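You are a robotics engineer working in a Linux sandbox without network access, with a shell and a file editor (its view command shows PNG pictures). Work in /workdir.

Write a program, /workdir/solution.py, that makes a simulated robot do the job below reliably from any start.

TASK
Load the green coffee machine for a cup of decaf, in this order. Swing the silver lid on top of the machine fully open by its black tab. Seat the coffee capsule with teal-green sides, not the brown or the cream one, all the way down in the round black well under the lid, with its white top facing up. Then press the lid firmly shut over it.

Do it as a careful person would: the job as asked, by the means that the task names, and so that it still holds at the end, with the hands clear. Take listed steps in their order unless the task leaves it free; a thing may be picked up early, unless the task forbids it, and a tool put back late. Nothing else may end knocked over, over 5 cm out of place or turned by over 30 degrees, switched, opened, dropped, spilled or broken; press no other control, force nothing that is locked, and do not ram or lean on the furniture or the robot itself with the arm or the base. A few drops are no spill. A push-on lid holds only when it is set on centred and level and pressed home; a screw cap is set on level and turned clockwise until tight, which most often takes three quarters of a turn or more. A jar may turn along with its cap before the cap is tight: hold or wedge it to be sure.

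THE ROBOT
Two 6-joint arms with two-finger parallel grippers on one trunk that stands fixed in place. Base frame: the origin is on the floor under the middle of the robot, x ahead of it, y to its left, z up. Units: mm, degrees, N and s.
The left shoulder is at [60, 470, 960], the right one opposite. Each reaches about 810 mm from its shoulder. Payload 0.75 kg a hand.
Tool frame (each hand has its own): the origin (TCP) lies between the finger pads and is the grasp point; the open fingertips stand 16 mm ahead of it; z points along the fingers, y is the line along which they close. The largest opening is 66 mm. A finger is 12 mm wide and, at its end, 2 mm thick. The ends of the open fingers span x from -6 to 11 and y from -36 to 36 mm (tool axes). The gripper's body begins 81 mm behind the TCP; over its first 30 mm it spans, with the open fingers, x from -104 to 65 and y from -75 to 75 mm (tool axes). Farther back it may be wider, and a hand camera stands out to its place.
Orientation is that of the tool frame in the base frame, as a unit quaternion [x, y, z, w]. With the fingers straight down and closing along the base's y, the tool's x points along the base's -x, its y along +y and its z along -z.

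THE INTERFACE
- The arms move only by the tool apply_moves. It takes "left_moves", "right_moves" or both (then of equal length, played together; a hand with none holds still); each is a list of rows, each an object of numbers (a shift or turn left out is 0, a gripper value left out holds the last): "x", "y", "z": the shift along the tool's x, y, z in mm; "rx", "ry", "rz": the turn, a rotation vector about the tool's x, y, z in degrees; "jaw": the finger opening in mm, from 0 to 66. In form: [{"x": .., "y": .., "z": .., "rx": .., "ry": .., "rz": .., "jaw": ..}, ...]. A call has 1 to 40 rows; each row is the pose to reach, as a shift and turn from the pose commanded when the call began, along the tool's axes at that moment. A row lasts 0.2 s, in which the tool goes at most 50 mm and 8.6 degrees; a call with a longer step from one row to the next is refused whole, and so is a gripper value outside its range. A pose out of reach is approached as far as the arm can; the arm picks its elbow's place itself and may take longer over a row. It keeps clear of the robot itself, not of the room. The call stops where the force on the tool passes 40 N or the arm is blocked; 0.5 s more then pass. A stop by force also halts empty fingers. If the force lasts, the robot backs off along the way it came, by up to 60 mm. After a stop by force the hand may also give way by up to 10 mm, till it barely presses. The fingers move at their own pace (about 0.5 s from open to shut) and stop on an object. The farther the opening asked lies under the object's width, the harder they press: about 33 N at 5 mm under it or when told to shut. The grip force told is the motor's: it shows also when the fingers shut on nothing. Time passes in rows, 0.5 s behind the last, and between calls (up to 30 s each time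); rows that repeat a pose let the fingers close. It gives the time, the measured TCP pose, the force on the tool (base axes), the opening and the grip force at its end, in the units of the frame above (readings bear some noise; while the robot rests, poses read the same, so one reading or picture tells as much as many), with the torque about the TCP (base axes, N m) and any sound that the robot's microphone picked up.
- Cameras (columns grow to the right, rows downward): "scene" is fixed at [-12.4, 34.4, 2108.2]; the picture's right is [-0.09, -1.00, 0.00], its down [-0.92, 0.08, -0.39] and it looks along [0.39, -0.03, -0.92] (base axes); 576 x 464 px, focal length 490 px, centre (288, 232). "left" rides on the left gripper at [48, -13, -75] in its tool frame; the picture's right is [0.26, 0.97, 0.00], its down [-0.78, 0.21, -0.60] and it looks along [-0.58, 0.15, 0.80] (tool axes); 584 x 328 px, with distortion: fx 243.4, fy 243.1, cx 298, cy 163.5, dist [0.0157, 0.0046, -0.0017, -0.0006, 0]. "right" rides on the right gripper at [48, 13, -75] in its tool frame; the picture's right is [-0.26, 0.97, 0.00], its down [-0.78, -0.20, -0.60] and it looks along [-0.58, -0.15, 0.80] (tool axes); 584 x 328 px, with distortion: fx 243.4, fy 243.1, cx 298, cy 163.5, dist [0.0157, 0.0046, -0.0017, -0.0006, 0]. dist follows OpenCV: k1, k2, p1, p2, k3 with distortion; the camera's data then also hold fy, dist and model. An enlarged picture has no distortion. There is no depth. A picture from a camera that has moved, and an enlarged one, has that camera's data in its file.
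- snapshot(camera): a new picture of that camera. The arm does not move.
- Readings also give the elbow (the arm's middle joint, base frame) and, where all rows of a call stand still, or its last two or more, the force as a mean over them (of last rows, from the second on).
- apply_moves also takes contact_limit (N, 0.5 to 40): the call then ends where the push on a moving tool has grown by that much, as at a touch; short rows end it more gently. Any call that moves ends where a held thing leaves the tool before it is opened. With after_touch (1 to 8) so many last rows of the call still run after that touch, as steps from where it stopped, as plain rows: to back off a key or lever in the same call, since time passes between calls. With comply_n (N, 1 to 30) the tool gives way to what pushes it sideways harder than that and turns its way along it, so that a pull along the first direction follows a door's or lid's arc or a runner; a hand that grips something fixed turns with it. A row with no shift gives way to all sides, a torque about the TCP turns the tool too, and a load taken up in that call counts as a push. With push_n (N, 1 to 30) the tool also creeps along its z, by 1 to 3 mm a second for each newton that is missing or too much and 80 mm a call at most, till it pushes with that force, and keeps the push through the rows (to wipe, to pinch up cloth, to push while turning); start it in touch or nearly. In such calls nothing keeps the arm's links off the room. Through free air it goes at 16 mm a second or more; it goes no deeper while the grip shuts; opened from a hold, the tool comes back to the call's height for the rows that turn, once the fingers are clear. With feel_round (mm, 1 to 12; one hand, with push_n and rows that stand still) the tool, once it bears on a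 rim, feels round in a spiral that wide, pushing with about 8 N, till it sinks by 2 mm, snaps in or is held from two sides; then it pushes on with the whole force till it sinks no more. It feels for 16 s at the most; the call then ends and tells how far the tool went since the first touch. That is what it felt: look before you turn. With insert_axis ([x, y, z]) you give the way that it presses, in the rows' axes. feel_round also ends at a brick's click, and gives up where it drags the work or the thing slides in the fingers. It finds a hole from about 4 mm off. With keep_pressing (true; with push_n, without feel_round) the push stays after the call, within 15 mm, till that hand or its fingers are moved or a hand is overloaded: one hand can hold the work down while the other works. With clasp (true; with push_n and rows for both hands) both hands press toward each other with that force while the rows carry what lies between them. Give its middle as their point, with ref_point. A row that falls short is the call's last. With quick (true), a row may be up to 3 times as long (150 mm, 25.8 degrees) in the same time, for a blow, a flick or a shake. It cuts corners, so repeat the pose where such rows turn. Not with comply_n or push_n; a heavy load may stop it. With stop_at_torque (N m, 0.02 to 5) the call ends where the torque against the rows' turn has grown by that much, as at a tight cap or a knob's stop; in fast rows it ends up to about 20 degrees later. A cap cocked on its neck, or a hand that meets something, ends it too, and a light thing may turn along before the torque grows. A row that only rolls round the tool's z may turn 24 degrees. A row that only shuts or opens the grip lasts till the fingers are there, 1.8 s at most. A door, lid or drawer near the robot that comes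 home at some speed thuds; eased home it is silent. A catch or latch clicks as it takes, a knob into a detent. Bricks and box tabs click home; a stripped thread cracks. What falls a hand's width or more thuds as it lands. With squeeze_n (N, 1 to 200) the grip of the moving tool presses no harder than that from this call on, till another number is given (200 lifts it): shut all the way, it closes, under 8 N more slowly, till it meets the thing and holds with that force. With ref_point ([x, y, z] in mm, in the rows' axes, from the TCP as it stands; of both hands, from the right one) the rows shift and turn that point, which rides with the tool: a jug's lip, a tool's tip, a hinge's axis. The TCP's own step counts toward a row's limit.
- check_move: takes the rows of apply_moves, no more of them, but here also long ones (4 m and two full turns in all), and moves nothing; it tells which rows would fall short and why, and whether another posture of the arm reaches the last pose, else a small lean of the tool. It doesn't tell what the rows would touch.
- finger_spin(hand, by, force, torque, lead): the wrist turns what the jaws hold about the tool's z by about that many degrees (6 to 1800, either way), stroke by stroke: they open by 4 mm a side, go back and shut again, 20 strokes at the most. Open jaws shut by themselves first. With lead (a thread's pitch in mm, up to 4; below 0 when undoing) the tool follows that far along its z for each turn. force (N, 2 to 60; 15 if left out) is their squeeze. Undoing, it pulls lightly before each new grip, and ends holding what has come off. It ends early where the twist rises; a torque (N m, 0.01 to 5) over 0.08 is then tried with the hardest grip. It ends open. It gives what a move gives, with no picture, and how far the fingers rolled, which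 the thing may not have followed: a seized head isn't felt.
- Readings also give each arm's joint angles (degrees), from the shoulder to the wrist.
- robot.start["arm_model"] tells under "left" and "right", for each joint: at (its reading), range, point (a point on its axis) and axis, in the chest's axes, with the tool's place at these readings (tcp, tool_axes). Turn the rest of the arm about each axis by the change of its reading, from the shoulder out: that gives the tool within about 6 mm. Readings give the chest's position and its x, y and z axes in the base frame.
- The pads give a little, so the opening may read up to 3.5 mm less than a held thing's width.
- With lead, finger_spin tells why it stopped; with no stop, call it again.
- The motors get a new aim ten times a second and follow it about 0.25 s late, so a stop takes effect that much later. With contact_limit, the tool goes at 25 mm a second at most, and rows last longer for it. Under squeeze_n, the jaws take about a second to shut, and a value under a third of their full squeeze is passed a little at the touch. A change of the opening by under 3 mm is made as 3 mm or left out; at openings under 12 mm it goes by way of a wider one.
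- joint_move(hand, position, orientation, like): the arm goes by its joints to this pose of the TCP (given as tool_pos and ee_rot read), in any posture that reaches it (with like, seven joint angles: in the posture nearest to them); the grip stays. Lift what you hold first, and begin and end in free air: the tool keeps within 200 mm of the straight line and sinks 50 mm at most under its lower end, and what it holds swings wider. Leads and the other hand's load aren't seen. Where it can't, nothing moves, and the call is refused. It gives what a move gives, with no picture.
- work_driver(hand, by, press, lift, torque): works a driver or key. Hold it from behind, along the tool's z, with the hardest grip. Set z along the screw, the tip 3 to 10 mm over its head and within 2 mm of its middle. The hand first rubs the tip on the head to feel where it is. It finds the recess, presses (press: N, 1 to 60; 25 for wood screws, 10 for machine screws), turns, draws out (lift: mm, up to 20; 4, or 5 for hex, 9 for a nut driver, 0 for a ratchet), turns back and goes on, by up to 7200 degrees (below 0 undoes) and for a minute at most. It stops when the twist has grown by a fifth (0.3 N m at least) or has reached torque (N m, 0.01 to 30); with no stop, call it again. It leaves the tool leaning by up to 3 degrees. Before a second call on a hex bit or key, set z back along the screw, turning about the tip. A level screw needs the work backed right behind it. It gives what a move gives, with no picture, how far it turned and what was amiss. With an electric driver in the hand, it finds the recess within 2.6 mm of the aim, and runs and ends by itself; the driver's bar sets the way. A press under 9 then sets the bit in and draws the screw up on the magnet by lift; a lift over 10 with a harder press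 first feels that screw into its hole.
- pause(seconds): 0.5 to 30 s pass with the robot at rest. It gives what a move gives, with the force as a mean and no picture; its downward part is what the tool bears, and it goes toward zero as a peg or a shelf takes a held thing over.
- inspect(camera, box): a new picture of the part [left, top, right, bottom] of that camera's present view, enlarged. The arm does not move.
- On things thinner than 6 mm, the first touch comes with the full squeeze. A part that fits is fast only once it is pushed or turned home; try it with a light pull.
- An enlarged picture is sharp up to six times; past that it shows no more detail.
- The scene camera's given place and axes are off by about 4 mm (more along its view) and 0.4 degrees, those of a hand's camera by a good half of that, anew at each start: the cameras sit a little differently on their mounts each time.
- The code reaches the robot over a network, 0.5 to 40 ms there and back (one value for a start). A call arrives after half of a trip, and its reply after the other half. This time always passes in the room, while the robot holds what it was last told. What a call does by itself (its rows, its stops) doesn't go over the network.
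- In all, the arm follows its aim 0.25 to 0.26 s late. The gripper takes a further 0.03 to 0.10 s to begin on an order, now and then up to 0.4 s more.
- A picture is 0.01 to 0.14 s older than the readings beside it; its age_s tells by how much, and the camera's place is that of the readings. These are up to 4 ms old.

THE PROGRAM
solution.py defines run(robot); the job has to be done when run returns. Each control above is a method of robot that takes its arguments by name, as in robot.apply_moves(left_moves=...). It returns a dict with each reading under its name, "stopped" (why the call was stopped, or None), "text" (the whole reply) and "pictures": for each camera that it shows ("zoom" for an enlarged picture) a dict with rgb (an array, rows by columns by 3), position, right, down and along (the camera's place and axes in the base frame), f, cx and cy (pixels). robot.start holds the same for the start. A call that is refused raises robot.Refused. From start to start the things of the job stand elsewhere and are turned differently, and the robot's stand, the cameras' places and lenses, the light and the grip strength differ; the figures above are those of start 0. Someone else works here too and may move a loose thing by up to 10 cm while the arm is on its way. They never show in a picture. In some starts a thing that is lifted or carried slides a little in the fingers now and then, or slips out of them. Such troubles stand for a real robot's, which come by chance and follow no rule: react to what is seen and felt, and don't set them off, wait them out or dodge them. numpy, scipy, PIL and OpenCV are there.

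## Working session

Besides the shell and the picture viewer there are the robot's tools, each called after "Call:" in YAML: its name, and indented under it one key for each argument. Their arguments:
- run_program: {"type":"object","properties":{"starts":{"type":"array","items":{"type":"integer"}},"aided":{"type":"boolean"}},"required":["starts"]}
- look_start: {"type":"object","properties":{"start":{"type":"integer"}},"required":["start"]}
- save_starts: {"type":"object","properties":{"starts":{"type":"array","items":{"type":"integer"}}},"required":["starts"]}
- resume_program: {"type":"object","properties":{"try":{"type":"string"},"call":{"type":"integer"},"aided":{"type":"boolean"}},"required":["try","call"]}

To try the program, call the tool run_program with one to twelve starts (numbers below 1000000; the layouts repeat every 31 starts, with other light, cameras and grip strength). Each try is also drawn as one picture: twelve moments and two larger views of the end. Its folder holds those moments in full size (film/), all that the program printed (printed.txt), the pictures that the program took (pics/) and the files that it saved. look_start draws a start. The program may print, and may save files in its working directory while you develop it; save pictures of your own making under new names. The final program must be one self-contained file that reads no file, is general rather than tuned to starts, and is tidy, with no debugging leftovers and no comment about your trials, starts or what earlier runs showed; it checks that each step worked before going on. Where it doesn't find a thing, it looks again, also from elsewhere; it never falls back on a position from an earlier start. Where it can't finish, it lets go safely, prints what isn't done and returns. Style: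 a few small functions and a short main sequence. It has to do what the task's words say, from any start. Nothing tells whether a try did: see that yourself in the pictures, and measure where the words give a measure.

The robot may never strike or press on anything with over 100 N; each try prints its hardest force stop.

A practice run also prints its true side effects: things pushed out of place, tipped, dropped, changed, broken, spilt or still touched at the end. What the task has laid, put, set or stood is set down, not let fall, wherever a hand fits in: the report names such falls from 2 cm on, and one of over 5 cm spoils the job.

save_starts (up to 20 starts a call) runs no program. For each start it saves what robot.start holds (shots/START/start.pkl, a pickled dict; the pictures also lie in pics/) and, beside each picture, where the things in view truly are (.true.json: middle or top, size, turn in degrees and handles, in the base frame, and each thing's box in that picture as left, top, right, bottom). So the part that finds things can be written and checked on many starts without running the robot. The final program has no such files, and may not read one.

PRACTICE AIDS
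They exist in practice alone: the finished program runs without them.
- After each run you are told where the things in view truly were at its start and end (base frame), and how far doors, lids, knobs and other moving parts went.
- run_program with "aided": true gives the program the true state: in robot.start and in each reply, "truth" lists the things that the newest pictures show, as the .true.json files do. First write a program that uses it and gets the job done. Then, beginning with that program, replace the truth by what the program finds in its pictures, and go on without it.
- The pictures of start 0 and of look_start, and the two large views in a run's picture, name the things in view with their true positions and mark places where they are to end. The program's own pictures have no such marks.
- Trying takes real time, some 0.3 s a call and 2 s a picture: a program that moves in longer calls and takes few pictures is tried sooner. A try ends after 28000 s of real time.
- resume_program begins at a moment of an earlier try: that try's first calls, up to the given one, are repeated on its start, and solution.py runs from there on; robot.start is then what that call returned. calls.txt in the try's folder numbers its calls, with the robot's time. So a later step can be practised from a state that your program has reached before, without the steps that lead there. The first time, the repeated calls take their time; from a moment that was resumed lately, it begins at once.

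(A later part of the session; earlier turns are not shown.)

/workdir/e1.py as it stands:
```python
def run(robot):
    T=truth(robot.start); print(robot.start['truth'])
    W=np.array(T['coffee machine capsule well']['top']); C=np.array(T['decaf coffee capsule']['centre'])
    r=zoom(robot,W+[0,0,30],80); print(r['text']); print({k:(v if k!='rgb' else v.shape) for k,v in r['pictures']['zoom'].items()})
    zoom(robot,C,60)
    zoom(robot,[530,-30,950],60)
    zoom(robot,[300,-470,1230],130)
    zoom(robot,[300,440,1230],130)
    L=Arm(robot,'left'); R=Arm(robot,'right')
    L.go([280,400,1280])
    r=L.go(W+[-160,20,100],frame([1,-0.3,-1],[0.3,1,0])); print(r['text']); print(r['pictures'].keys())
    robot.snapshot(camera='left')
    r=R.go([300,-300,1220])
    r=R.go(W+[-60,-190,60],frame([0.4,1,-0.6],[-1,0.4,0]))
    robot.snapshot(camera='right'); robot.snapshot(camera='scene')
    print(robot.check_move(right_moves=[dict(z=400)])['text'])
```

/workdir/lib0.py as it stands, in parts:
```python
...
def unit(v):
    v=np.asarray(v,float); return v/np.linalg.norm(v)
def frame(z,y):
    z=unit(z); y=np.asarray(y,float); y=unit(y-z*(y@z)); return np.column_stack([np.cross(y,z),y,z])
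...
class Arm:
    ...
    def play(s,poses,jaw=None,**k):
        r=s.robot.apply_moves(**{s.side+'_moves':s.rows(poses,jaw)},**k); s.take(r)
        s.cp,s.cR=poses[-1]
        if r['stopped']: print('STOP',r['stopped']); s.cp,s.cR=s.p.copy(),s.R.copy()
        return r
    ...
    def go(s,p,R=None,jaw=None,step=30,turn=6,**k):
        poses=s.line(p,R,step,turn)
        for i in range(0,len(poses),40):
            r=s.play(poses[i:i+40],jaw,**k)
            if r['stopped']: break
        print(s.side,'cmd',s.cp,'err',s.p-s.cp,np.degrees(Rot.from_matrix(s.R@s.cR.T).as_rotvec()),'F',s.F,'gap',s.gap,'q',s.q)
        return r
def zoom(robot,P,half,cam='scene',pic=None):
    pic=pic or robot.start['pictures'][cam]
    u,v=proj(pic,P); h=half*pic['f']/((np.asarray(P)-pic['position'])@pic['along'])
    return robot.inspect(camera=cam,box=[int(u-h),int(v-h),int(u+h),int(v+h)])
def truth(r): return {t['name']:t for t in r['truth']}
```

Call:
run_program:
  starts: [0]
  aided: true

```text
start 0: the program crashed; ended at 0 s after 4 calls; force stops 0; side effects: none; picture: runs/003_start0/film.png
truly, at the start (base frame, mm): coffee machine lid middle [440.0, 101.0, 1173.0], turned to -0.0 degrees (shut 0.0, open 100.0); decaf coffee capsule middle [354.0, -266.0, 948.0], turned 43.0 degrees; coffee machine capsule well top [440.0, 105.0, 1136.0], turned 0.0 degrees; coffee machine plug middle [340.0, 373.0, 1026.0], turned 0.0 degrees; coffee machine cord middle [356.0, 327.0, 951.0]; coffee machine small cup key middle [410.0, 220.0, 1138.0], slid to -0.0 (shut 0.0, open 2.0); coffee machine large cup key middle [470.0, 220.0, 1138.0], slid to -0.0 (shut 0.0, open 2.0); coffee machine middle [497.0, 155.0, 1052.0], turned 0.0 degrees; coffee machine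 tank middle [568.0, 220.0, 1034.0], turned 0.0 degrees; milk frother plug middle [680.0, 373.0, 1026.0], turned 0.0 degrees
truly, at the end (base frame, mm): coffee machine lid middle [440.0, 101.0, 1173.0], turned to -0.0 degrees (shut 0.0, open 100.0); decaf coffee capsule middle [354.0, -266.0, 948.0], turned 43.0 degrees; coffee machine capsule well top [440.0, 105.0, 1136.0], turned 0.0 degrees; coffee machine plug middle [340.0, 373.0, 1026.0], turned 0.0 degrees; coffee machine cord middle [356.0, 327.0, 951.0]; coffee machine small cup key middle [410.0, 220.0, 1138.0], slid to -0.0 (shut 0.0, open 2.0); coffee machine large cup key middle [470.0, 220.0, 1138.0], slid to -0.0 (shut 0.0, open 2.0); coffee machine middle [497.0, 155.0, 1052.0], turned 0.0 degrees; coffee machine tank middle [568.0, 220.0, 1034.0], turned 0.0 degrees; milk frother plug middle [680.0, 373.0, 1026.0], turned 0.0 degrees
truly, parts that move: coffee machine lid turns from 0 (shut) to 100 (open) degrees: -0 at the start, -0 to -0 on the way, -0 at the end; coffee machine small cup key slides from 0 (shut) to 2 (open) mm: -0 at the start, -0 to -0 on the way, -0 at the end; coffee machine large cup key slides from 0 (shut) to 2 (open) mm: -0 at the start, -0 to -0 on the way, -0 at the end
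ame': 'decaf coffee capsule', 'centre': [354.0, -266.0, 948.0], 'size': [36.0, 34.0, 25.0], 'yaw': 43.0, 'tilt': 0, 'foot_top_z': [936.0, 961.0]}, {'name': 'coffee machine capsule well', 'top': [440.0, 105.0, 1136.0], 'size': [42.0, 42.0], 'yaw': 0.0}, {'name': 'coffee machine plug', 'centre': [340.0, 373.0, 1026.0], 'size': [36.0, 40.0, 43.0], 'yaw': 0.0, 'tilt': 90, 'foot_top_z': [1006.0, 1046.0]}, {'name': 'coffee machine cord', 'centre': [356.0, 327.0, 951.0], 'corners': [[400.0, 280.0, 946.0], [400.0, 280.0, 946.0], [340.0, 363.0, 967.0], [340.0, 362.0, 960.0]], 'top_z': 996.0}, {'name': 'coffee machine small cup key', 'centre': [410.0, 220.0, 1138.0], 'handles': [[410.0, 220.0, 1140.0]], 'moves': 'slides', 'axis': [0.0, 0.0, -1.0], 'now': -0.0, 'shut_open': [0.0, 2.0]}, {'name': 'coffee machine large cup key', 'centre': [470.0, 220.0, 1138.0], 'handles': [[470.0, 220.0, 1140.0]], 'moves': 'slides', 'axis': [0.0, 0.0, -1.0], 'now': -0.0, 'shut_open': [0.0, 2.0]}, {'name': 'coffee machine', 'centre': [497.0, 155.0, 1052.0], 'size': [255.0, 250.0, 232.0], 'yaw': 0.0, 'tilt': 0, 'foot_top_z': [936.0, 1168.0]}, {'name': 'coffee machine tank', 'centre': [568.0, 220.0, 1034.0], 'size': [90.0, 90.0, 160.0], 'yaw': 0.0, 'tilt': 0, 'foot_top_z': [954.0, 1114.0]}, {'name': 'milk frother plug', 'centre': [680.0, 373.0, 1026.0], 'size': [36.0, 40.0, 43.0], 'yaw': 0.0, 'tilt': 90, 'foot_top_z': [1006.0, 1046.0]}]
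6.10 times; it has an f, cx and cy of its own
{'position': array([ -12.4,   34.4, 2108.2]), 'right': array([-0.1, -1. ,  0. ]), 'down': array([-0.9,  0.1, -0.4]), 'along': array([ 0.4, -0. , -0.9]), 'f': 2988.3, 'cx': 602.4, 'cy': 366.3, 'age_s': 0.032, 'rgb': (464, 576, 3)}
Traceback (most recent call last):
  File "solution.py", line 53, in run
    zoom(robot,[300,-470,1230],130)
    ~~~~^^^^^^^^^^^^^^^^^^^^^^^^^^^
  File "solution.py", line 45, in zoom
    return robot.inspect(camera=cam,box=[int(u-h),int(v-h),int(u+h),int(v+h)])
           ~~~~~~~~~~~~~^^^^^^^^^^^^^^^^^^^^^^^^^^^^^^^^^^^^^^^^^^^^^^^^^^^^^^
Refused: 601 is not a number from 0 to 576
```

```bash
cd /workdir; python3 - <<'E'
s=open('lib0.py').read()
s=s.replace("box=[int(u-h),int(v-h),int(u+h),int(v+h)])","box=[int(max(0,u-h)),int(max(0,v-h)),int(min(pic['rgb'].shape[1],u+h)),int(min(pic['rgb'].shape[0],v+h))])")
open('lib0.py','w').write(s)
s=open('e1.py').read().replace("; print(robot.start['truth'])","")
open('e1.py','w').write(s)
E
cat lib0.py e1.py > solution.py
```

```text
(no output)
```

Call:
run_program:
  starts: [0]
  aided: true

```text
start 0: the program ran to its end; ended at 9 s after 13 calls; force stops 0; side effects: none; picture: runs/004_start0/film.png
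truly, at the start (base frame, mm): coffee machine lid middle [440.0, 101.0, 1173.0], turned to -0.0 degrees (shut 0.0, open 100.0); decaf coffee capsule middle [354.0, -266.0, 948.0], turned 43.0 degrees; coffee machine capsule well top [440.0, 105.0, 1136.0], turned 0.0 degrees; coffee machine plug middle [340.0, 373.0, 1026.0], turned 0.0 degrees; coffee machine cord middle [356.0, 327.0, 951.0]; coffee machine small cup key middle [410.0, 220.0, 1138.0], slid to -0.0 (shut 0.0, open 2.0); coffee machine large cup key middle [470.0, 220.0, 1138.0], slid to -0.0 (shut 0.0, open 2.0); coffee machine middle [497.0, 155.0, 1052.0], turned 0.0 degrees; coffee machine tank middle [568.0, 220.0, 1034.0], turned 0.0 degrees; milk frother plug middle [680.0, 373.0, 1026.0], turned 0.0 degrees
truly, at the end (base frame, mm): coffee machine lid middle [440.0, 101.0, 1173.0], turned to -0.0 degrees (shut 0.0, open 100.0); decaf coffee capsule middle [354.0, -266.0, 948.0], turned 43.0 degrees; coffee machine capsule well top [440.0, 105.0, 1136.0], turned 0.0 degrees; coffee machine small cup key middle [410.0, 220.0, 1138.0], slid to -0.0 (shut 0.0, open 2.0); coffee machine large cup key middle [470.0, 220.0, 1138.0], slid to -0.0 (shut 0.0, open 2.0); coffee machine middle [497.0, 155.0, 1052.0], turned 0.0 degrees; stirring spoon middle [480.0, -110.0, 940.0], turned -165.0 degrees; coffee machine plug middle [340.0, 373.0, 1026.0], turned 0.0 degrees; mild coffee capsule middle [555.0, -12.0, 948.0], turned 180.0 degrees; coffee machine cord middle [356.0, 327.0, 951.0]; wrapped shortbread middle [570.0, -130.0, 943.0], turned -150.0 degrees; strong coffee capsule middle [600.0, 0.0, 948.0], turned 180.0 degrees; coffee machine tank middle [568.0, 220.0, 1034.0], turned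 0.0 degrees; milk jug middle [710.0, -10.0, 986.0], turned -30.0 degrees
truly, parts that move: coffee machine lid turns from 0 (shut) to 100 (open) degrees: -0 at the start, -0 to -0 on the way, -0 at the end; coffee machine small cup key slides from 0 (shut) to 2 (open) mm: -0 at the start, -0 to -0 on the way, -0 at the end; coffee machine large cup key slides from 0 (shut) to 2 (open) mm: -0 at the start, -0 to -0 on the way, -0 at the end
6.10 times; it has an f, cx and cy of its own
{'position': array([ -12.4,   34.4, 2108.2]), 'right': array([-0.1, -1. ,  0. ]), 'down': array([-0.9,  0.1, -0.4]), 'along': array([ 0.4, -0. , -0.9]), 'f': 2988.3, 'cx': 602.4, 'cy': 366.3, 'age_s': 0.042, 'rgb': (464, 576, 3)}
left cmd [ 280.  400. 1280.] err [  4.7  22.6 -40. ] [ 0.  -0.3 -0. ] F [ -7.7   3.4 -14. ] gap 66.0 q [12.0, -13.8, 0.0, 68.3, -0.1, 125.7, 11.9]
left cmd [ 280.  125. 1236.] err [  6.   24.8 -39.9] [ 0.3 -0.2  0.5] F [ 0.2 -1.1  6.9] gap 66.0 q [72.8, -10.9, 0.0, 87.9, -38.5, 76.8, 56.4]
time: 3.9
left_tool_pos: [286.0, 149.8, 1196.1]
left_ee_rot: [0.131, 0.91, -0.053, 0.39]
left_contact_force: [0.2, -1.1, 6.9]
left_torque: [0.28, 0.26, 0.22]
left_finger_gap: 66.0
left_gripper_force: 0.1
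left_joint angles: [72.8, -10.9, 0.0, 87.9, -38.5, 76.8, 56.4]
left_elbow: [60.1, 469.1, 1265.9]
right_tool_pos: [300.3, -469.8, 1158.2]
right_ee_rot: [0.002, 1.0, 0.001, -0.005]
right_contact_force: [-0.6, 0.0, -2.2]
right_torque: [0.02, -0.29, -0.01]
right_finger_gap: 66.0
right_gripper_force: 0.1
right_joint angles: [0.0, -19.2, 0.0, 90.8, 0.1, 109.0, 0.1]
right_elbow: [17.0, -469.7, 1263.0]
left joints allow a turn about the tool's z of: [230.0, -110.0]
chest position: [-0.1, -0.1, 960.1]
chest axes: [[1.0, 0.0, 0.0], [0.0, 1.0, 0.0], [0.0, 0.0, 1.0]]
dict_keys([])
right cmd [ 300. -300. 1220.] err [-1.7 -2.1 -0.2] [-0.5  0.   0. ] F [-10.1  -9.2 -17.5] gap 66.0 q [35.1, -4.3, 0.0, 63.0, 0.1, 121.9, 35.3]
right cmd [ 380.  -85. 1196.] err [-2.6 -0.2  1.5] [-0.7 -0.4  0. ] F [1.8 1.6 7.7] gap 66.0 q [41.6, -3.9, 0.0, 87.6, 33.7, 43.9, -40.1]
right hand would fall short: row 1 (row 1: the arm is stretched; short by 115.0 mm and 0.0 degrees; no clear posture reaches the last pose from here)
```

```bash
cd /workdir; ls runs/004_start0 runs/004_start0/pics runs/004_start0/film; cat runs/004_start0/calls.txt | cut -c1-200; cat > mg.py <<'E'
import sys, numpy as np
from PIL import Image, ImageDraw
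# mg.py out cols scale files...
out,cols,sc=sys.argv[1],int(sys.argv[2]),float(sys.argv[3]); ims=[Image.open(f).convert('RGB') for f in sys.argv[4:]]
ims=[i.resize((int(i.width*sc),int(i.height*sc)),Image.LANCZOS) for i in ims]
w=max(i.width for i in ims); rows=[ims[k:k+cols] for k in range(0,len(ims),cols)]
H=sum(max(i.height for i in r) for r in rows); M=Image.new('RGB',(w*cols,H)); y=0; n=0
for r in rows:
    for k,i in enumerate(r):
        M.paste(i,(k*w,y)); f=sys.argv[4+n].split('/'); ImageDraw.Draw(M).text((k*w+3,y+3),(f[1]+' ' if len(f)>2 else '')+f[-1],fill=(255,0,255)); n+=1
    y+=max(i.height for i in r)
M.save(out)
E
python3 mg.py v/a.png 3 1 $(ls runs/004_start0/pics/*.png | grep -v /000_)
```

```text
runs/004_start0:
calls.txt
film
film.png
pics
printed.txt
solution.py

runs/004_start0/film:
00_0s.png
01_0s.png
02_6s.png
03_6s.png
04_6s.png
05_6s.png
06_9s.png
07_9s.png
08_9s.png
09_9s.png
10_9s.png
11_9s.png

runs/004_start0/pics:
000_left.json
000_left.png
000_right.json
000_right.png
000_scene.json
000_scene.png
001_zoom.json
001_zoom.png
002_zoom.json
002_zoom.png
003_zoom.json
003_zoom.png
004_zoom.json
004_zoom.png
005_zoom.json
005_zoom.png
008_left.json
008_left.png
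012_right.json
012_right.png
013_scene.json
013_scene.png
1 0.0 s inspect
2 0.1 s inspect
3 0.1 s inspect
4 0.1 s inspect
5 0.1 s inspect
6 1.4 s apply_moves
7 3.9 s apply_moves
8 3.9 s snapshot
9 5.8 s apply_moves
10 9.3 s apply_moves
11 9.3 s snapshot
12 9.4 s snapshot
13 9.4 s check_move
```

View /workdir/v/a.png

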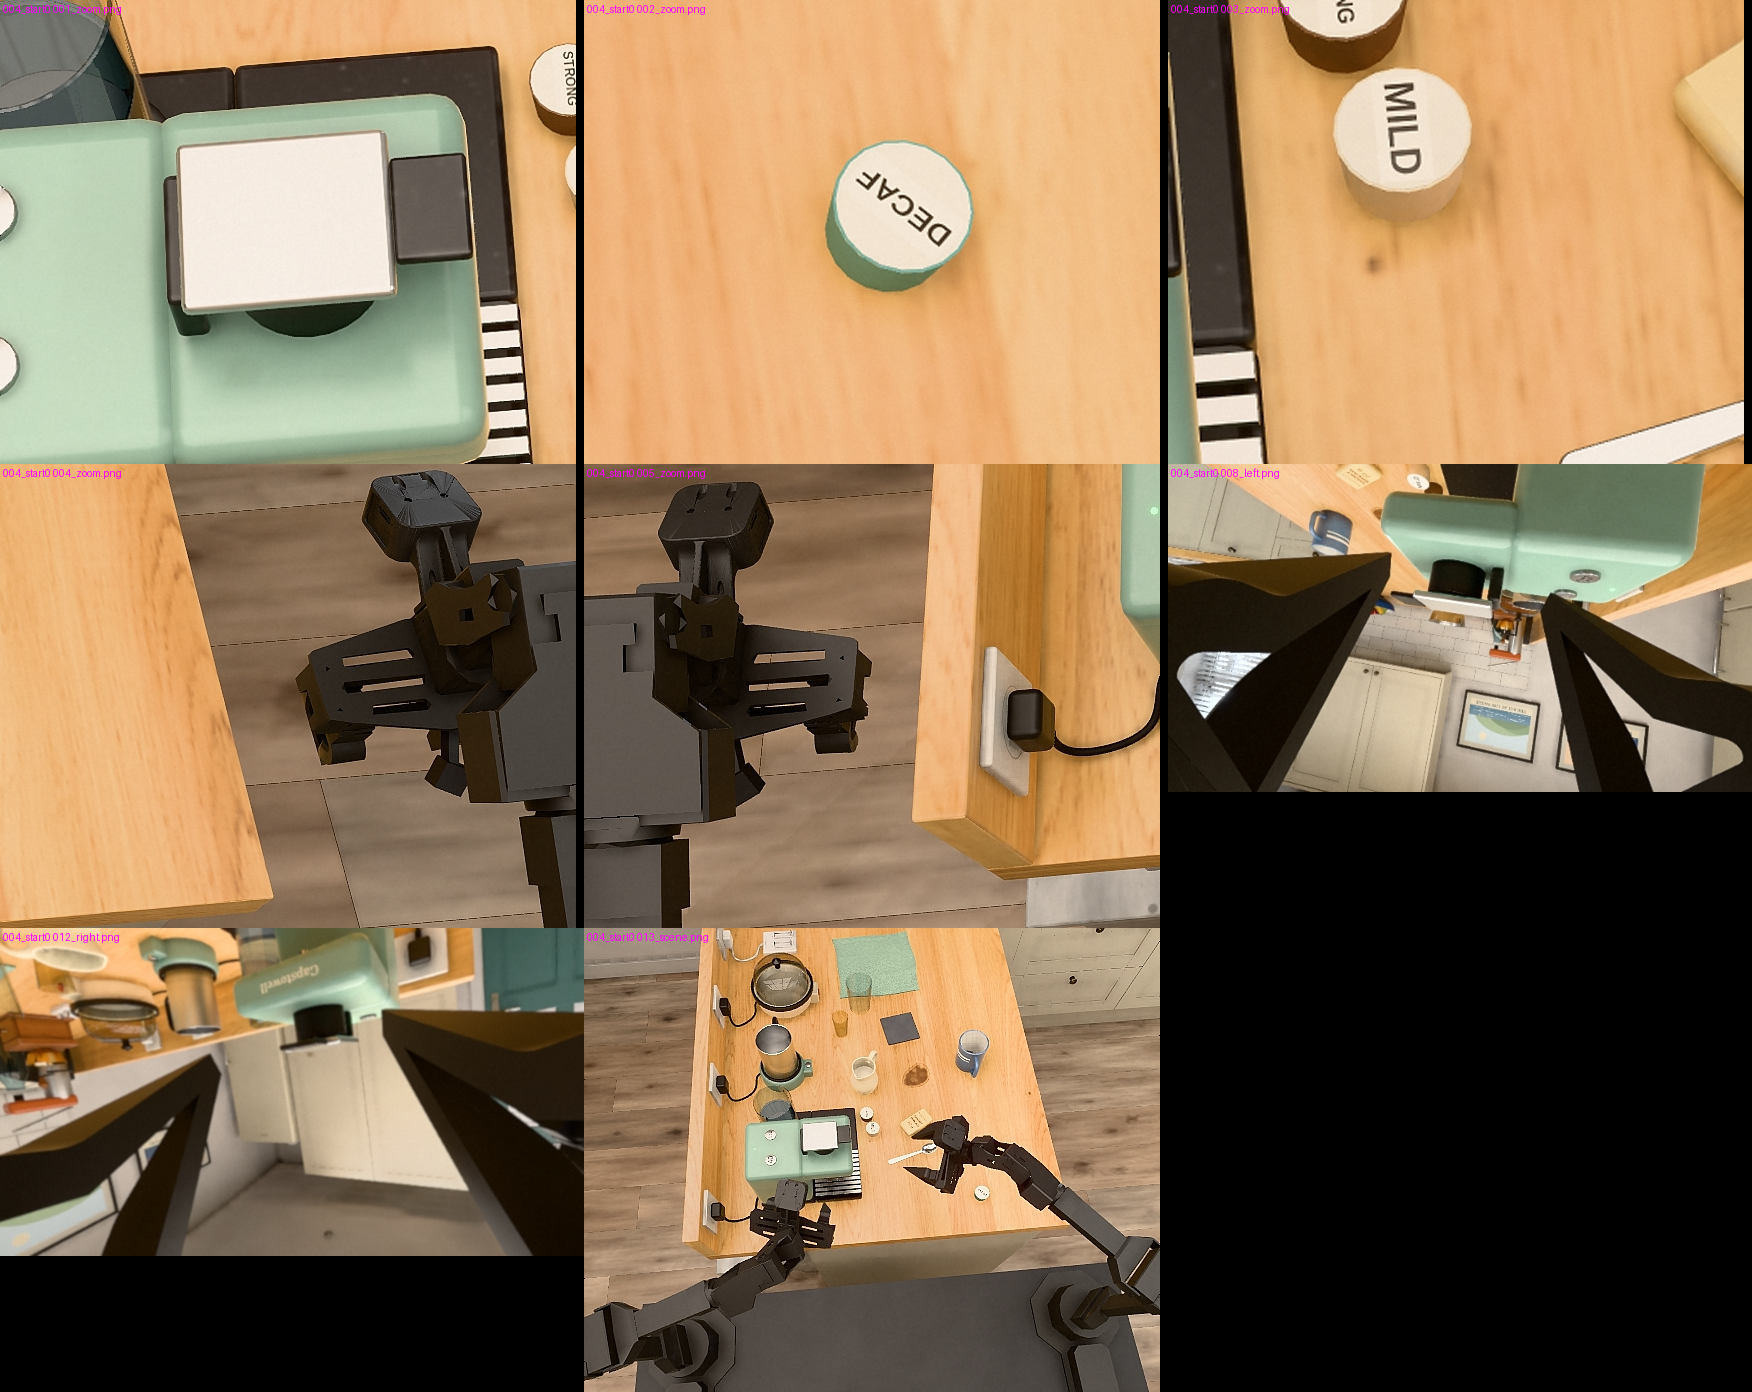

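```bash
cd /workdir; cat >> lib0.py <<'E'
def tool(tilt,yaw,roll=0):
    t,a=np.radians([tilt,yaw])
    return frame([np.sin(t)*np.cos(a),np.sin(t)*np.sin(a),-np.cos(t)],[-np.sin(a),np.cos(a),0])@Rot.from_euler('z',roll,degrees=True).as_matrix()
class Kin:
    def __init__(s,start,side):
        m=start['arm_model'][side]; k=[0,1,3,4,5,6]; s.k=k; o=np.array(start['chest position'])
        s.at=np.array(m['at'])[k]; s.rng=np.array(m['range'])[k]; s.pt=np.array(m['point'])[k]+o; s.ax=np.array(m['axis'])[k]
        s.tcp=np.array(m['tcp'])+o; s.R0=np.array(m['tool_axes']).T
    def fk(s,q):
        R=np.eye(3); t=np.zeros(3); P=[];A=[]
        for a,p,d in zip(s.ax,s.pt,np.radians(np.asarray(q)-s.at)):
            P.append(R@p+t); A.append(R@a); Q=Rot.from_rotvec(a*d).as_matrix(); t=t+R@(p-Q@p); R=R@Q
        return R@s.tcp+t,R@s.R0,np.array(P),np.array(A)
    def ik(s,p,R,q0=None):
        q=np.array(s.at if q0 is None else q0,float)
        for i in range(100):
            p1,R1,P,A=s.fk(q); e=np.r_[p-p1,200*Rot.from_matrix(R@R1.T).as_rotvec()]
            if np.abs(e).max()<0.05: break
            J=np.vstack([np.cross(A,p1-P).T,200*A.T]); dq=np.degrees(np.linalg.solve(J.T@J+25*np.eye(6),J.T@e))
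            q=np.clip(q+dq*min(1,15/np.abs(dq).max()),s.rng[:,0],s.rng[:,1])
        return q,np.abs(e).max()
E
cat > t1.py <<'E'
exec(open('lib0.py').read())
st=pickle.load(open('shots/0/start.pkl','rb'))
K=Kin(st,'left'); KR=Kin(st,'right')
print(K.fk([72.8, -10.9, 87.9, -38.5, 76.8, 56.4])[0], KR.fk([41.6, -3.9, 87.6, 33.7, 43.9, -40.1])[0])
for W in [(440,55),(440,105),(490,105),(490,55),(590,205),(490,205)]:
    for tilt,yaw in [(35,-20),(45,-20),(45,0),(55,0),(55,15),(70,0),(90,0)]:
        q,e=K.ik(np.array([*W,1195.]),tool(tilt,yaw),[45,0,90,0,60,0]); print(W,tilt,yaw,q,round(e,1))
for p,t in [([330,-150,1400],tool(100,60)),([330,-150,1400],tool(100,60,90))]:
    print(KR.ik(np.array(p,float),t,[45,0,90,0,30,0]))
E
python3 t1.py
```

```text
[ 285.8  149.6 1195.5] [ 377.6  -85.4 1197.8]
(440, 55) 35 -20 [ 54.1  42.7   2.  -19.1 104.2  24. ] 4.3
(440, 55) 45 -20 [ 56.   22.   44.4 -25.3  76.1  33.6] 0.0
(440, 55) 45 0 [ 60.1  36.7  19.  -37.9  95.9  46.1] 2.0
(440, 55) 55 0 [ 62.4  26.8  42.  -47.2  81.6  56.6] 0.0
(440, 55) 55 15 [ 64.1  48.    3.7 -55.3 103.5  52.6] 7.8
(440, 55) 70 0 [ 65.1  20.4  61.4 -65.1  70.   72.8] 0.0
(440, 55) 90 0 [ 66.5  19.   76.6 -92.4  66.6  96.1] 0.0
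(440, 105) 35 -20 [ 50.1  19.8  43.2 -16.7  86.1  26.5] 0.0
(440, 105) 45 -20 [ 52.   11.2  60.6 -23.5  69.6  32.4] 0.0
(440, 105) 45 0 [ 56.8  20.1  47.4 -36.4  85.1  50.8] 0.0
(440, 105) 55 0 [ 59.3  14.7  60.9 -46.9  74.8  59.6] 0.0
(440, 105) 55 15 [ 61.4  25.4  44.3 -52.7  91.1  65.7] 0.0
(440, 105) 70 0 [ 62.2  10.5  75.9 -66.   65.5  76. ] 0.0
(440, 105) 90 0 [ 63.7  10.1  89.5 -94.7  64.1 100.6] 0.0
(490, 105) 35 -20 [ 45.3  36.3  14.2 -14.3  96.9  19.4] 0.9
(490, 105) 45 -20 [ 46.8  19.6  48.2 -19.6  71.6  26. ] 0.0
(490, 105) 45 0 [ 51.6  30.9  29.2 -33.7  88.4  42.8] 0.0
(490, 105) 55 0 [ 53.9  21.8  50.1 -43.5  73.7  53.1] 0.0
(490, 105) 55 15 [ 56.2  36.6  24.7 -50.9  92.6  56.2] 0.0
(490, 105) 70 0 [ 56.4  16.   68.1 -63.2  61.2  70.9] 0.0
(490, 105) 90 0 [ 57.7  14.8  82.8 -94.8  58.1  98.9] 0.0
(490, 55) 35 -20 [ 49.4  44.5   2.  -16.  100.9  21.5] 18.2
(490, 55) 45 -20 [ 50.9  35.4  21.  -21.5  83.5  25.5] 0.0
(490, 55) 45 0 [ 55.2  42.6  10.1 -34.8  95.   41.1] 14.8
(490, 55) 55 0 [ 57.3  39.5  19.2 -43.7  85.4  46.1] 0.0
(490, 55) 55 15 [ 59.3  38.7  24.9 -51.1  91.4  59.8] 17.0
(490, 55) 70 0 [ 59.7  26.4  51.8 -62.   66.8  66.8] 0.0
(490, 55) 90 0 [ 61.   23.7  69.4 -91.6  61.   93.4] 0.0
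(590, 205) 35 -20 [28.1 43.6  2.  -4.6 99.2  5.9] 11.5
(590, 205) 45 -20 [28.6 25.4 38.7 -6.4 71.4  8.1] 0.0
(590, 205) 45 0 [ 34.3  34.1  23.4 -23.6  83.6  28.5] 0.0
(590, 205) 55 0 [ 35.9  21.9  50.  -32.5  63.1  38.6] 0.0
(590, 205) 55 15 [ 39.5  32.5  32.1 -42.7  79.5  48.4] 0.0
(590, 205) 70 0 [ 37.7  14.8  69.7 -54.4  45.   59.4] 0.0
(590, 205) 90 0 [  38.7   13.2   85.1 -100.2   39.5  103.1] 0.0
(490, 205) 35 -20 [35.  11.3 56.  -8.7 78.8 14. ] 0.0
(490, 205) 45 -20 [ 36.1   3.7  70.6 -12.8  62.4  17.5] 0.0
(490, 205) 45 0 [ 42.5   9.   63.8 -29.9  73.3  42.3] 0.0
(490, 205) 55 0 [ 44.8   4.1  75.4 -40.7  62.2  51.6] 0.0
(490, 205) 55 15 [ 48.5  11.5  65.6 -48.8  76.9  63.5] 0.0
(490, 205) 70 0 [ 47.5  -0.1  89.5 -63.2  50.9  71.8] 0.0
(490, 205) 90 0 [  49.    -0.2  102.8 -100.7   50.2  106.4] 0.0
(array([ 41.1, -21.3,  91. ,  63.2,  20.9, -58.2]), np.float64(0.0014112970013432883))
(array([ 41.1, -21.3,  91. ,  63.4,  20.9,  31.5]), np.float64(0.04937025569921649))
```

```bash
cd /workdir; cat > e2.py <<'E'
def run(robot):
    T=truth(robot.start)
    W=np.array(T['coffee machine capsule well']['top'])
    L=Arm(robot,'left'); R=Arm(robot,'right')
    P=np.array([380,-150,1400.])
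    sc=robot.start['pictures']['scene']; v=unit(P-sc['position'])
    z=unit(np.cross(v,[1,-0.6,0])); z*=np.sign(z[1])
    F=frame(z,np.cross(z,v)); print(F)
    R.go([400,-400,1250],tool(45,10))
    R.go(P,F)
    zoom(robot,P-z*75,125); pickle.dump(R.r,open('g0.pkl','wb'))
    R.go(P,F,jaw=0); R.go(P,F,jaw=0)
    zoom(robot,P-z*40,70); pickle.dump(R.r,open('g1.pkl','wb')); robot.snapshot(camera='right')
    R.go(P,F@Rot.from_euler('z',90,degrees=True).as_matrix(),jaw=0)
    zoom(robot,P-z*75,135); pickle.dump(R.r,open('g2.pkl','wb'))
    R.go([300,-300,1250],tool(45,10))
    L.go([290,400,1230],tool(40,-20))
    L.go(W+[-100,-10,75],tool(55,0))
    r=robot.snapshot(camera='left'); 
    r=robot.inspect(camera='left',box=[190,0,430,200])
    L.go(W+[-90,-45,60],tool(55,0))
    r=robot.snapshot(camera='left'); 
    r=robot.inspect(camera='left',box=[230,0,470,200])
E
cat lib0.py e2.py > solution.py
```

```text
(no output)
```

Call:
run_program:
  starts: [0]
  aided: true

```text
start 0: the program ran to its end; ended at 20 s after 17 calls; force stops 0; side effects: none; picture: runs/005_start0/film.png
truly, at the start (base frame, mm): coffee machine lid middle [440.0, 101.0, 1173.0], turned to -0.0 degrees (shut 0.0, open 100.0); decaf coffee capsule middle [354.0, -266.0, 948.0], turned 43.0 degrees; coffee machine capsule well top [440.0, 105.0, 1136.0], turned 0.0 degrees; coffee machine plug middle [340.0, 373.0, 1026.0], turned 0.0 degrees; coffee machine cord middle [356.0, 327.0, 951.0]; coffee machine small cup key middle [410.0, 220.0, 1138.0], slid to -0.0 (shut 0.0, open 2.0); coffee machine large cup key middle [470.0, 220.0, 1138.0], slid to -0.0 (shut 0.0, open 2.0); coffee machine middle [497.0, 155.0, 1052.0], turned 0.0 degrees; coffee machine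 tank middle [568.0, 220.0, 1034.0], turned 0.0 degrees; milk frother plug middle [680.0, 373.0, 1026.0], turned 0.0 degrees
truly, at the end (base frame, mm): coffee machine lid middle [440.0, 101.0, 1173.0], turned to -0.0 degrees (shut 0.0, open 100.0); decaf coffee capsule middle [354.0, -266.0, 948.0], turned 43.0 degrees; coffee machine capsule well top [440.0, 105.0, 1136.0], turned 0.0 degrees; coffee machine small cup key middle [410.0, 220.0, 1138.0], slid to -0.0 (shut 0.0, open 2.0); coffee machine large cup key middle [470.0, 220.0, 1138.0], slid to -0.0 (shut 0.0, open 2.0); coffee machine middle [497.0, 155.0, 1052.0], turned 0.0 degrees; coffee machine tank middle [568.0, 220.0, 1034.0], turned 0.0 degrees; mild coffee capsule middle [555.0, -12.0, 948.0], turned 180.0 degrees; stirring spoon middle [480.0, -110.0, 940.0], turned -165.0 degrees; coffee machine plug middle [340.0, 373.0, 1026.0], turned 0.0 degrees; strong coffee capsule middle [600.0, 0.0, 948.0], turned 180.0 degrees; coffee machine cord middle [356.0, 327.0, 951.0]; wrapped shortbread middle [570.0, -130.0, 943.0], turned -150.0 degrees; milk jug middle [710.0, -10.0, 986.0], turned -30.0 degrees
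truly, parts that move: coffee machine lid turns from 0 (shut) to 100 (open) degrees: -0 at the start, -0 to -0 on the way, -0 at the end; coffee machine small cup key slides from 0 (shut) to 2 (open) mm: -0 at the start, -0 to -0 on the way, -0 at the end; coffee machine large cup key slides from 0 (shut) to 2 (open) mm: -0 at the start, -0 to -0 on the way, -0 at the end
[[ 0.5 -0.7  0.5]
 [-0.2  0.5  0.9]
 [-0.9 -0.5  0.1]]
right cmd [ 400. -400. 1250.] err [ 4.1  0.  -6.3] [-0.4  1.4 -0.1] F [8.2 1.5 7.9] gap 66.0 q [12.6, -22.1, 0.0, 86.8, -2.1, 71.7, 2.4]
right cmd [ 380. -150. 1400.] err [-1.2 -0.1 -4.2] [-0.8 -0.1 -0.5] F [-10.3  -5.5 -14.1] gap 66.0 q [34.9, -13.7, 0.0, 80.1, 51.3, 30.9, -77.6]
right cmd [ 380. -150. 1400.] err [-2.6  1.5 -3.2] [-0.9 -0.  -0.1] F [-3.5 -5.1 -5.5] gap 0.0 q [35.1, -13.5, 0.0, 79.6, 50.9, 31.2, -77.1]
right cmd [ 380. -150. 1400.] err [-2.6  1.5 -3.1] [-0.9 -0.  -0.1] F [-3.3 -5.3 -5.2] gap 0.0 q [35.1, -13.5, 0.0, 79.6, 50.9, 31.2, -77.1]
right cmd [ 380. -150. 1400.] err [-2.4  1.9 -2.1] [-0.8 -0.5  0.1] F [-8.2 -5.1 -9.4] gap 0.0 q [35.0, -13.4, 0.0, 79.5, 51.8, 31.3, 11.8]
right cmd [ 300. -300. 1250.] err [ 1.4  4.9 -2.4] [-0.4  0.   0.2] F [6.4 5.3 7.2] gap 0.0 q [55.9, -27.4, 0.0, 90.6, -30.9, 83.3, 39.8]
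left cmd [ 290.  400. 1230.] err [1.2 0.3 0. ] [0.3 0.7 0.3] F [ 5.2  1.7 10.5] gap 66.0 q [13.7, -38.8, 0.0, 98.0, 3.8, 81.9, -5.3]
left cmd [ 340.   95. 1211.] err [-2.   0.6 -4.2] [ 0.8  0.1 -0.2] F [ -2.6  14.5 -10.6] gap 66.0 q [73.0, 8.2, 0.0, 67.7, -51.9, 85.0, 67.8]
left cmd [ 350.   60. 1196.] err [-1.8  0.  -4.6] [ 0.8  0.1 -0.1] F [ -4.   17.7 -10.9] gap 66.0 q [73.1, 15.8, 0.0, 59.9, -52.0, 85.3, 67.9]
```

```bash
cd /workdir; python3 mg.py v/a.png 3 1 $(ls runs/005_start0/pics/*.png | grep -v /000_)
```

```text
(no output)
```

View /workdir/v/a.png

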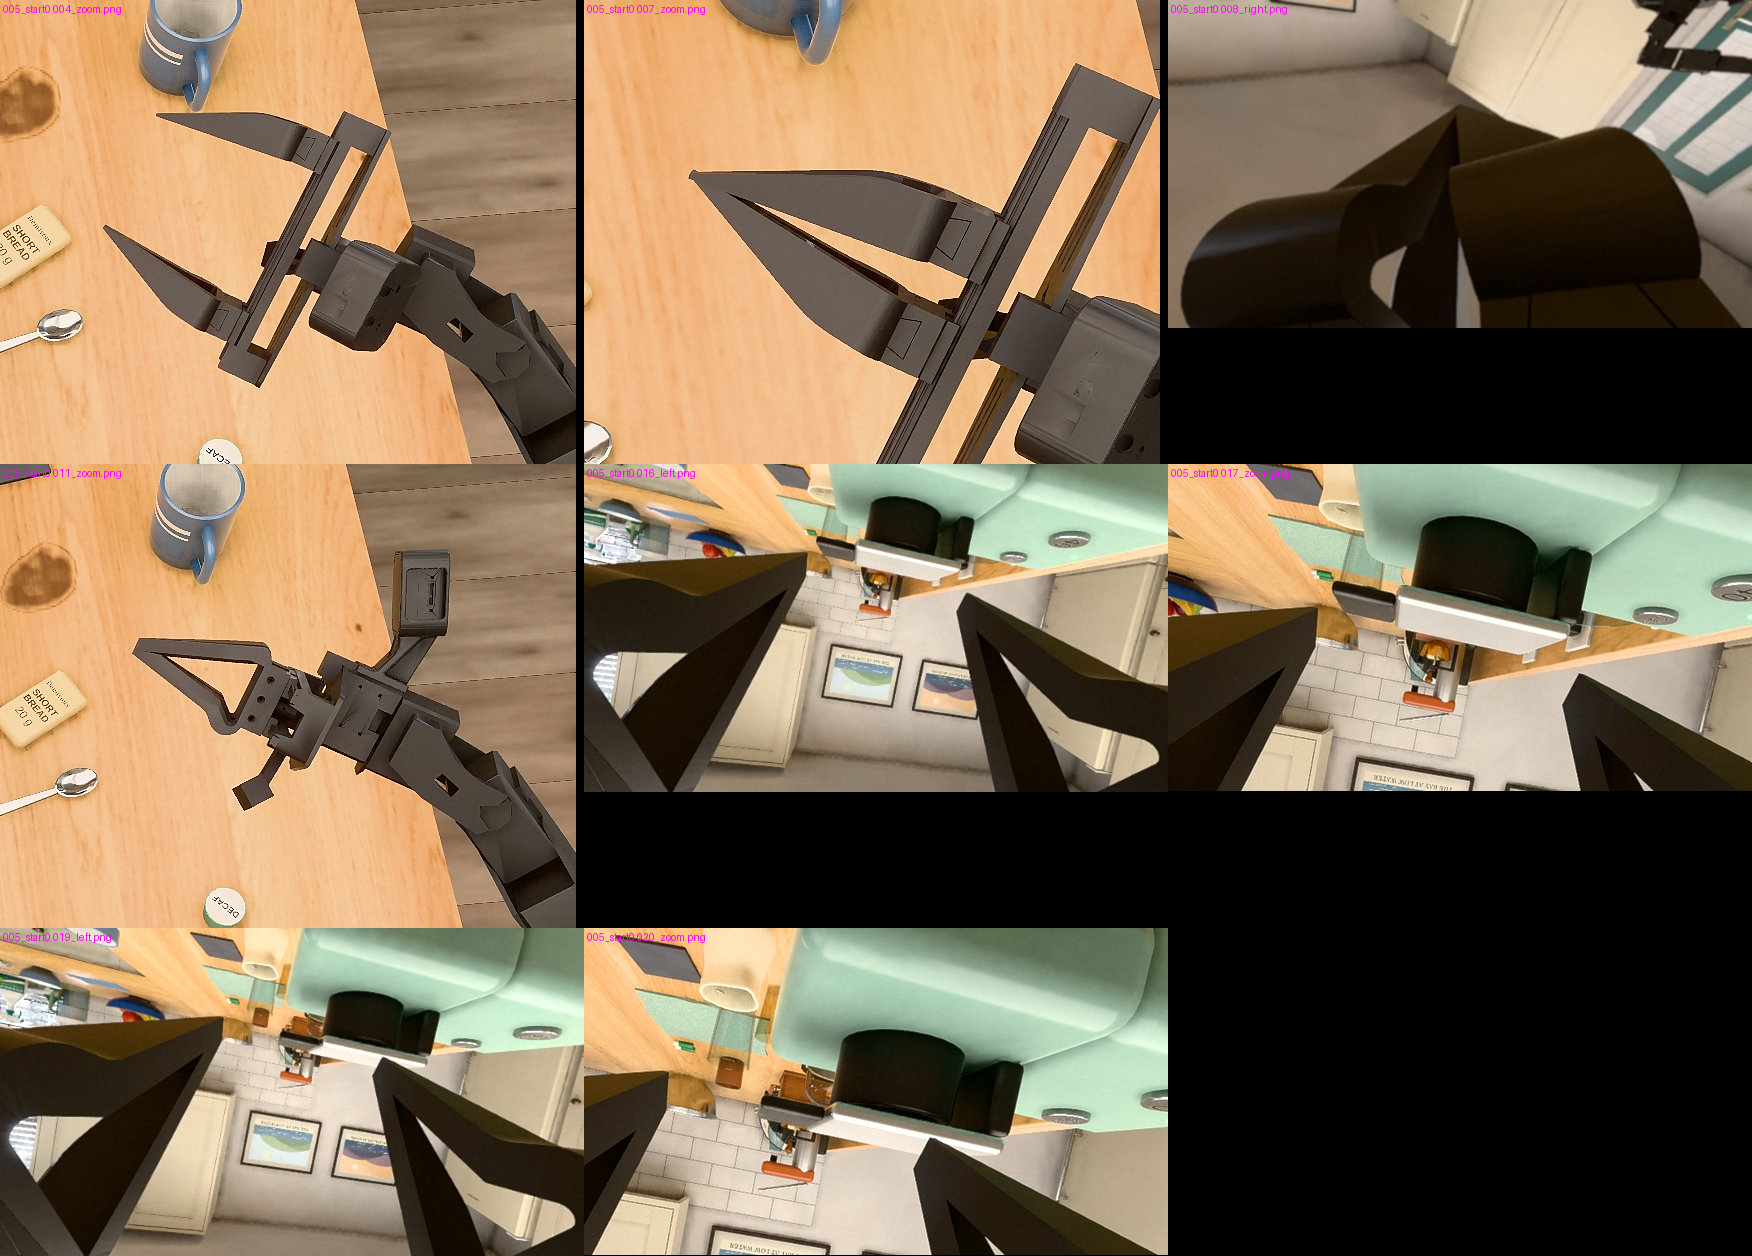

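```bash
cd /workdir; cat > dev.py <<'E'
exec(open('lib0.py').read())
import json
from PIL import Image
def load(f):
    p=json.load(open(f.replace('.png','.json'))); p={k:(np.array(v) if isinstance(v,list) else v) for k,v in p.items()}
    p['rgb']=np.array(Image.open(f).convert('RGB')); return p
def ray(p,uv):
    uv=np.asarray(uv,float); return p['along']+((uv[...,0:1]-p['cx'])/p['f'])*p['right']+((uv[...,1:2]-p['cy'])/p.get('fy',p['f']))*p['down']
def plane(p,uv,o,n):
    d=ray(p,uv); t=((np.asarray(o)-p['position'])@n)/(d@np.asarray(n,float)); return p['position']+d*np.asarray(t)[...,None]
def onz(p,uv,z): return plane(p,uv,[0,0,z],[0,0,1])
E
cat > t2.py <<'E'
exec(open('dev.py').read())
p=load('runs/004_start0/pics/001_zoom.png')
for n,uv,z in [('lid',[(177,148),(386,130),(396,294),(183,313)],1177),('tab',[(390,158),(465,153),(472,258),(397,262)],1178),('post',[(165,178),(170,300)],1168),('postfoot',[(180,335),(209,333)],1136),('ring',[(246,311),(310,337),(373,301)],1136),('head',[(165,115),(440,95),(487,430),(460,448),(175,460),(468,200)],1130)]:
    print(n,onz(p,uv,z).round(1).tolist())
for f,g,pts in [('004','g0',[(157,115),(104,228),(268,114),(305,127),(292,162),(167,304),(196,332),(217,297),(343,112),(219,364)]),('007','g1',[(690-584,177),(876-584,172),(950-584,196),(935-584,262),(730-584,193),(800-584,310),(880-584,360),(905-584,298)]),('011','g2',[(137,640-464),(134,652-464),(265,643-464),(208,709-464),(212,725-464),(228,735-464),(233,793-464),(246,811-464),(274,793-464),(292,769-464),(395,552-464),(449,552-464)])]:
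    p=load(f'runs/005_start0/pics/{f}_zoom.png'); r=pickle.load(open(f'runs/005_start0/{g}.pkl','rb')); P=np.array(r['right_tool_pos']); R=Rot.from_quat(r['right_ee_rot']).as_matrix()
    n=R[:,1] if g=='g2' else R[:,0]
    print(g,((plane(p,pts,P,n)-P)@R).round(1).tolist())
E
python3 t2.py
```

```text
lid [[471.6, 141.7, 1177.0], [472.4, 68.7, 1177.0], [409.3, 68.9, 1177.0], [408.5, 141.6, 1177.0]]
tab [[460.8, 67.9, 1178.0], [460.5, 41.8, 1178.0], [420.2, 42.1, 1178.0], [420.9, 67.8, 1178.0]]
post [[464.8, 147.2, 1168.0], [417.8, 146.9, 1168.0]]
postfoot [[418.6, 147.6, 1136.0], [418.5, 137.3, 1136.0]]
ring [[425.9, 123.9, 1136.0], [413.9, 101.7, 1136.0], [425.9, 78.7, 1136.0]]
head [[510.0, 151.1, 1130.0], [509.6, 49.7, 1130.0], [375.6, 41.8, 1130.0], [369.6, 51.7, 1130.0], [373.6, 151.5, 1130.0], [465.8, 42.3, 1130.0]]
g0 [[0.0, -31.6, 17.2], [-0.0, 35.9, 16.9], [0.0, -55.8, -36.3], [0.0, -57.4, -57.0], [0.0, -38.0, -59.0], [0.0, 59.4, -32.4], [-0.0, 66.6, -53.3], [-0.0, 44.4, -55.1], [0.0, -72.5, -71.3], [-0.0, 77.3, -72.3]]
g1 [[0.0, 2.8, 17.8], [0.0, -21.0, -32.1], [-0.0, -23.3, -55.0], [0.0, -3.7, -59.5], [-0.0, 2.3, 4.7], [-0.0, 25.8, -29.5], [-0.0, 29.6, -57.6], [0.0, 9.6, -56.2]]
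g2 [[2.3, 0.0, 18.4], [9.4, -0.0, 17.0], [-25.9, -0.0, -49.6], [22.1, -0.0, -36.5], [29.7, -0.0, -42.6], [31.2, -0.0, -53.6], [61.0, -0.0, -71.0], [67.5, 0.0, -82.4], [51.0, 0.0, -92.3], [34.0, 0.0, -95.4], [-101.0, 0.0, -92.8], [-112.4, -0.0, -119.5]]
```

```bash
cd /workdir; cat > e3.py <<'E'
def lidnow(robot):
    r=robot.snapshot(camera='scene'); return truth(r)['coffee machine lid']['now']
def run(robot):
    T=truth(robot.start)
    W=np.array(T['coffee machine capsule well']['top'])
    L=Arm(robot,'left')
    L.go([290,400,1230],tool(40,-20))
    F=tool(75,0); z=F[:,2]
    L.go(W+[-130,0,90],tool(60,0))
    L.go(W+[-90,-45,50],tool(60,0))
    robot.snapshot(camera='left')
    piv=W+[0,41,37]
    def tip(a,r=95,x=-3): return piv+[x,-r*np.cos(np.radians(a)),r*np.sin(np.radians(a))]-16*z
    L.go(tip(-11,x=-50),F,jaw=0)
    L.go(tip(-11),F,jaw=0,step=10)
    zoom(robot,W+[0,0,30],100)
    for a0,a1 in [(-11,0),(0,10),(10,30),(30,60),(60,85),(85,93),(93,98)]:
        r=L.play([(tip(a),F) for a in np.linspace(a0,a1,int((a1-a0)/4)+2)[1:]])
        print(a1,'err',L.p-L.cp,'F',L.F,'lid',lidnow(robot),[l for l in r['text'].split('\n') if 'sound' in l or 'hear' in l], [k for k in r if 'left' not in k and 'right' not in k])
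    L.go(tip(85,x=-60)); print(lidnow(robot))
    L.go(W+[-110,0,85],tool(55,0),jaw=66)
    zoom(robot,W+[0,0,30],80)
    robot.snapshot(camera='left')
    L.go(W+[-40,-5,65],tool(55,0),jaw=36)
    robot.snapshot(camera='left')
    robot.inspect(camera='left',box=[170,0,450,157])
    zoom(robot,W+[0,0,30],100)
E
cat lib0.py e3.py > solution.py
```

```text
(no output)
```

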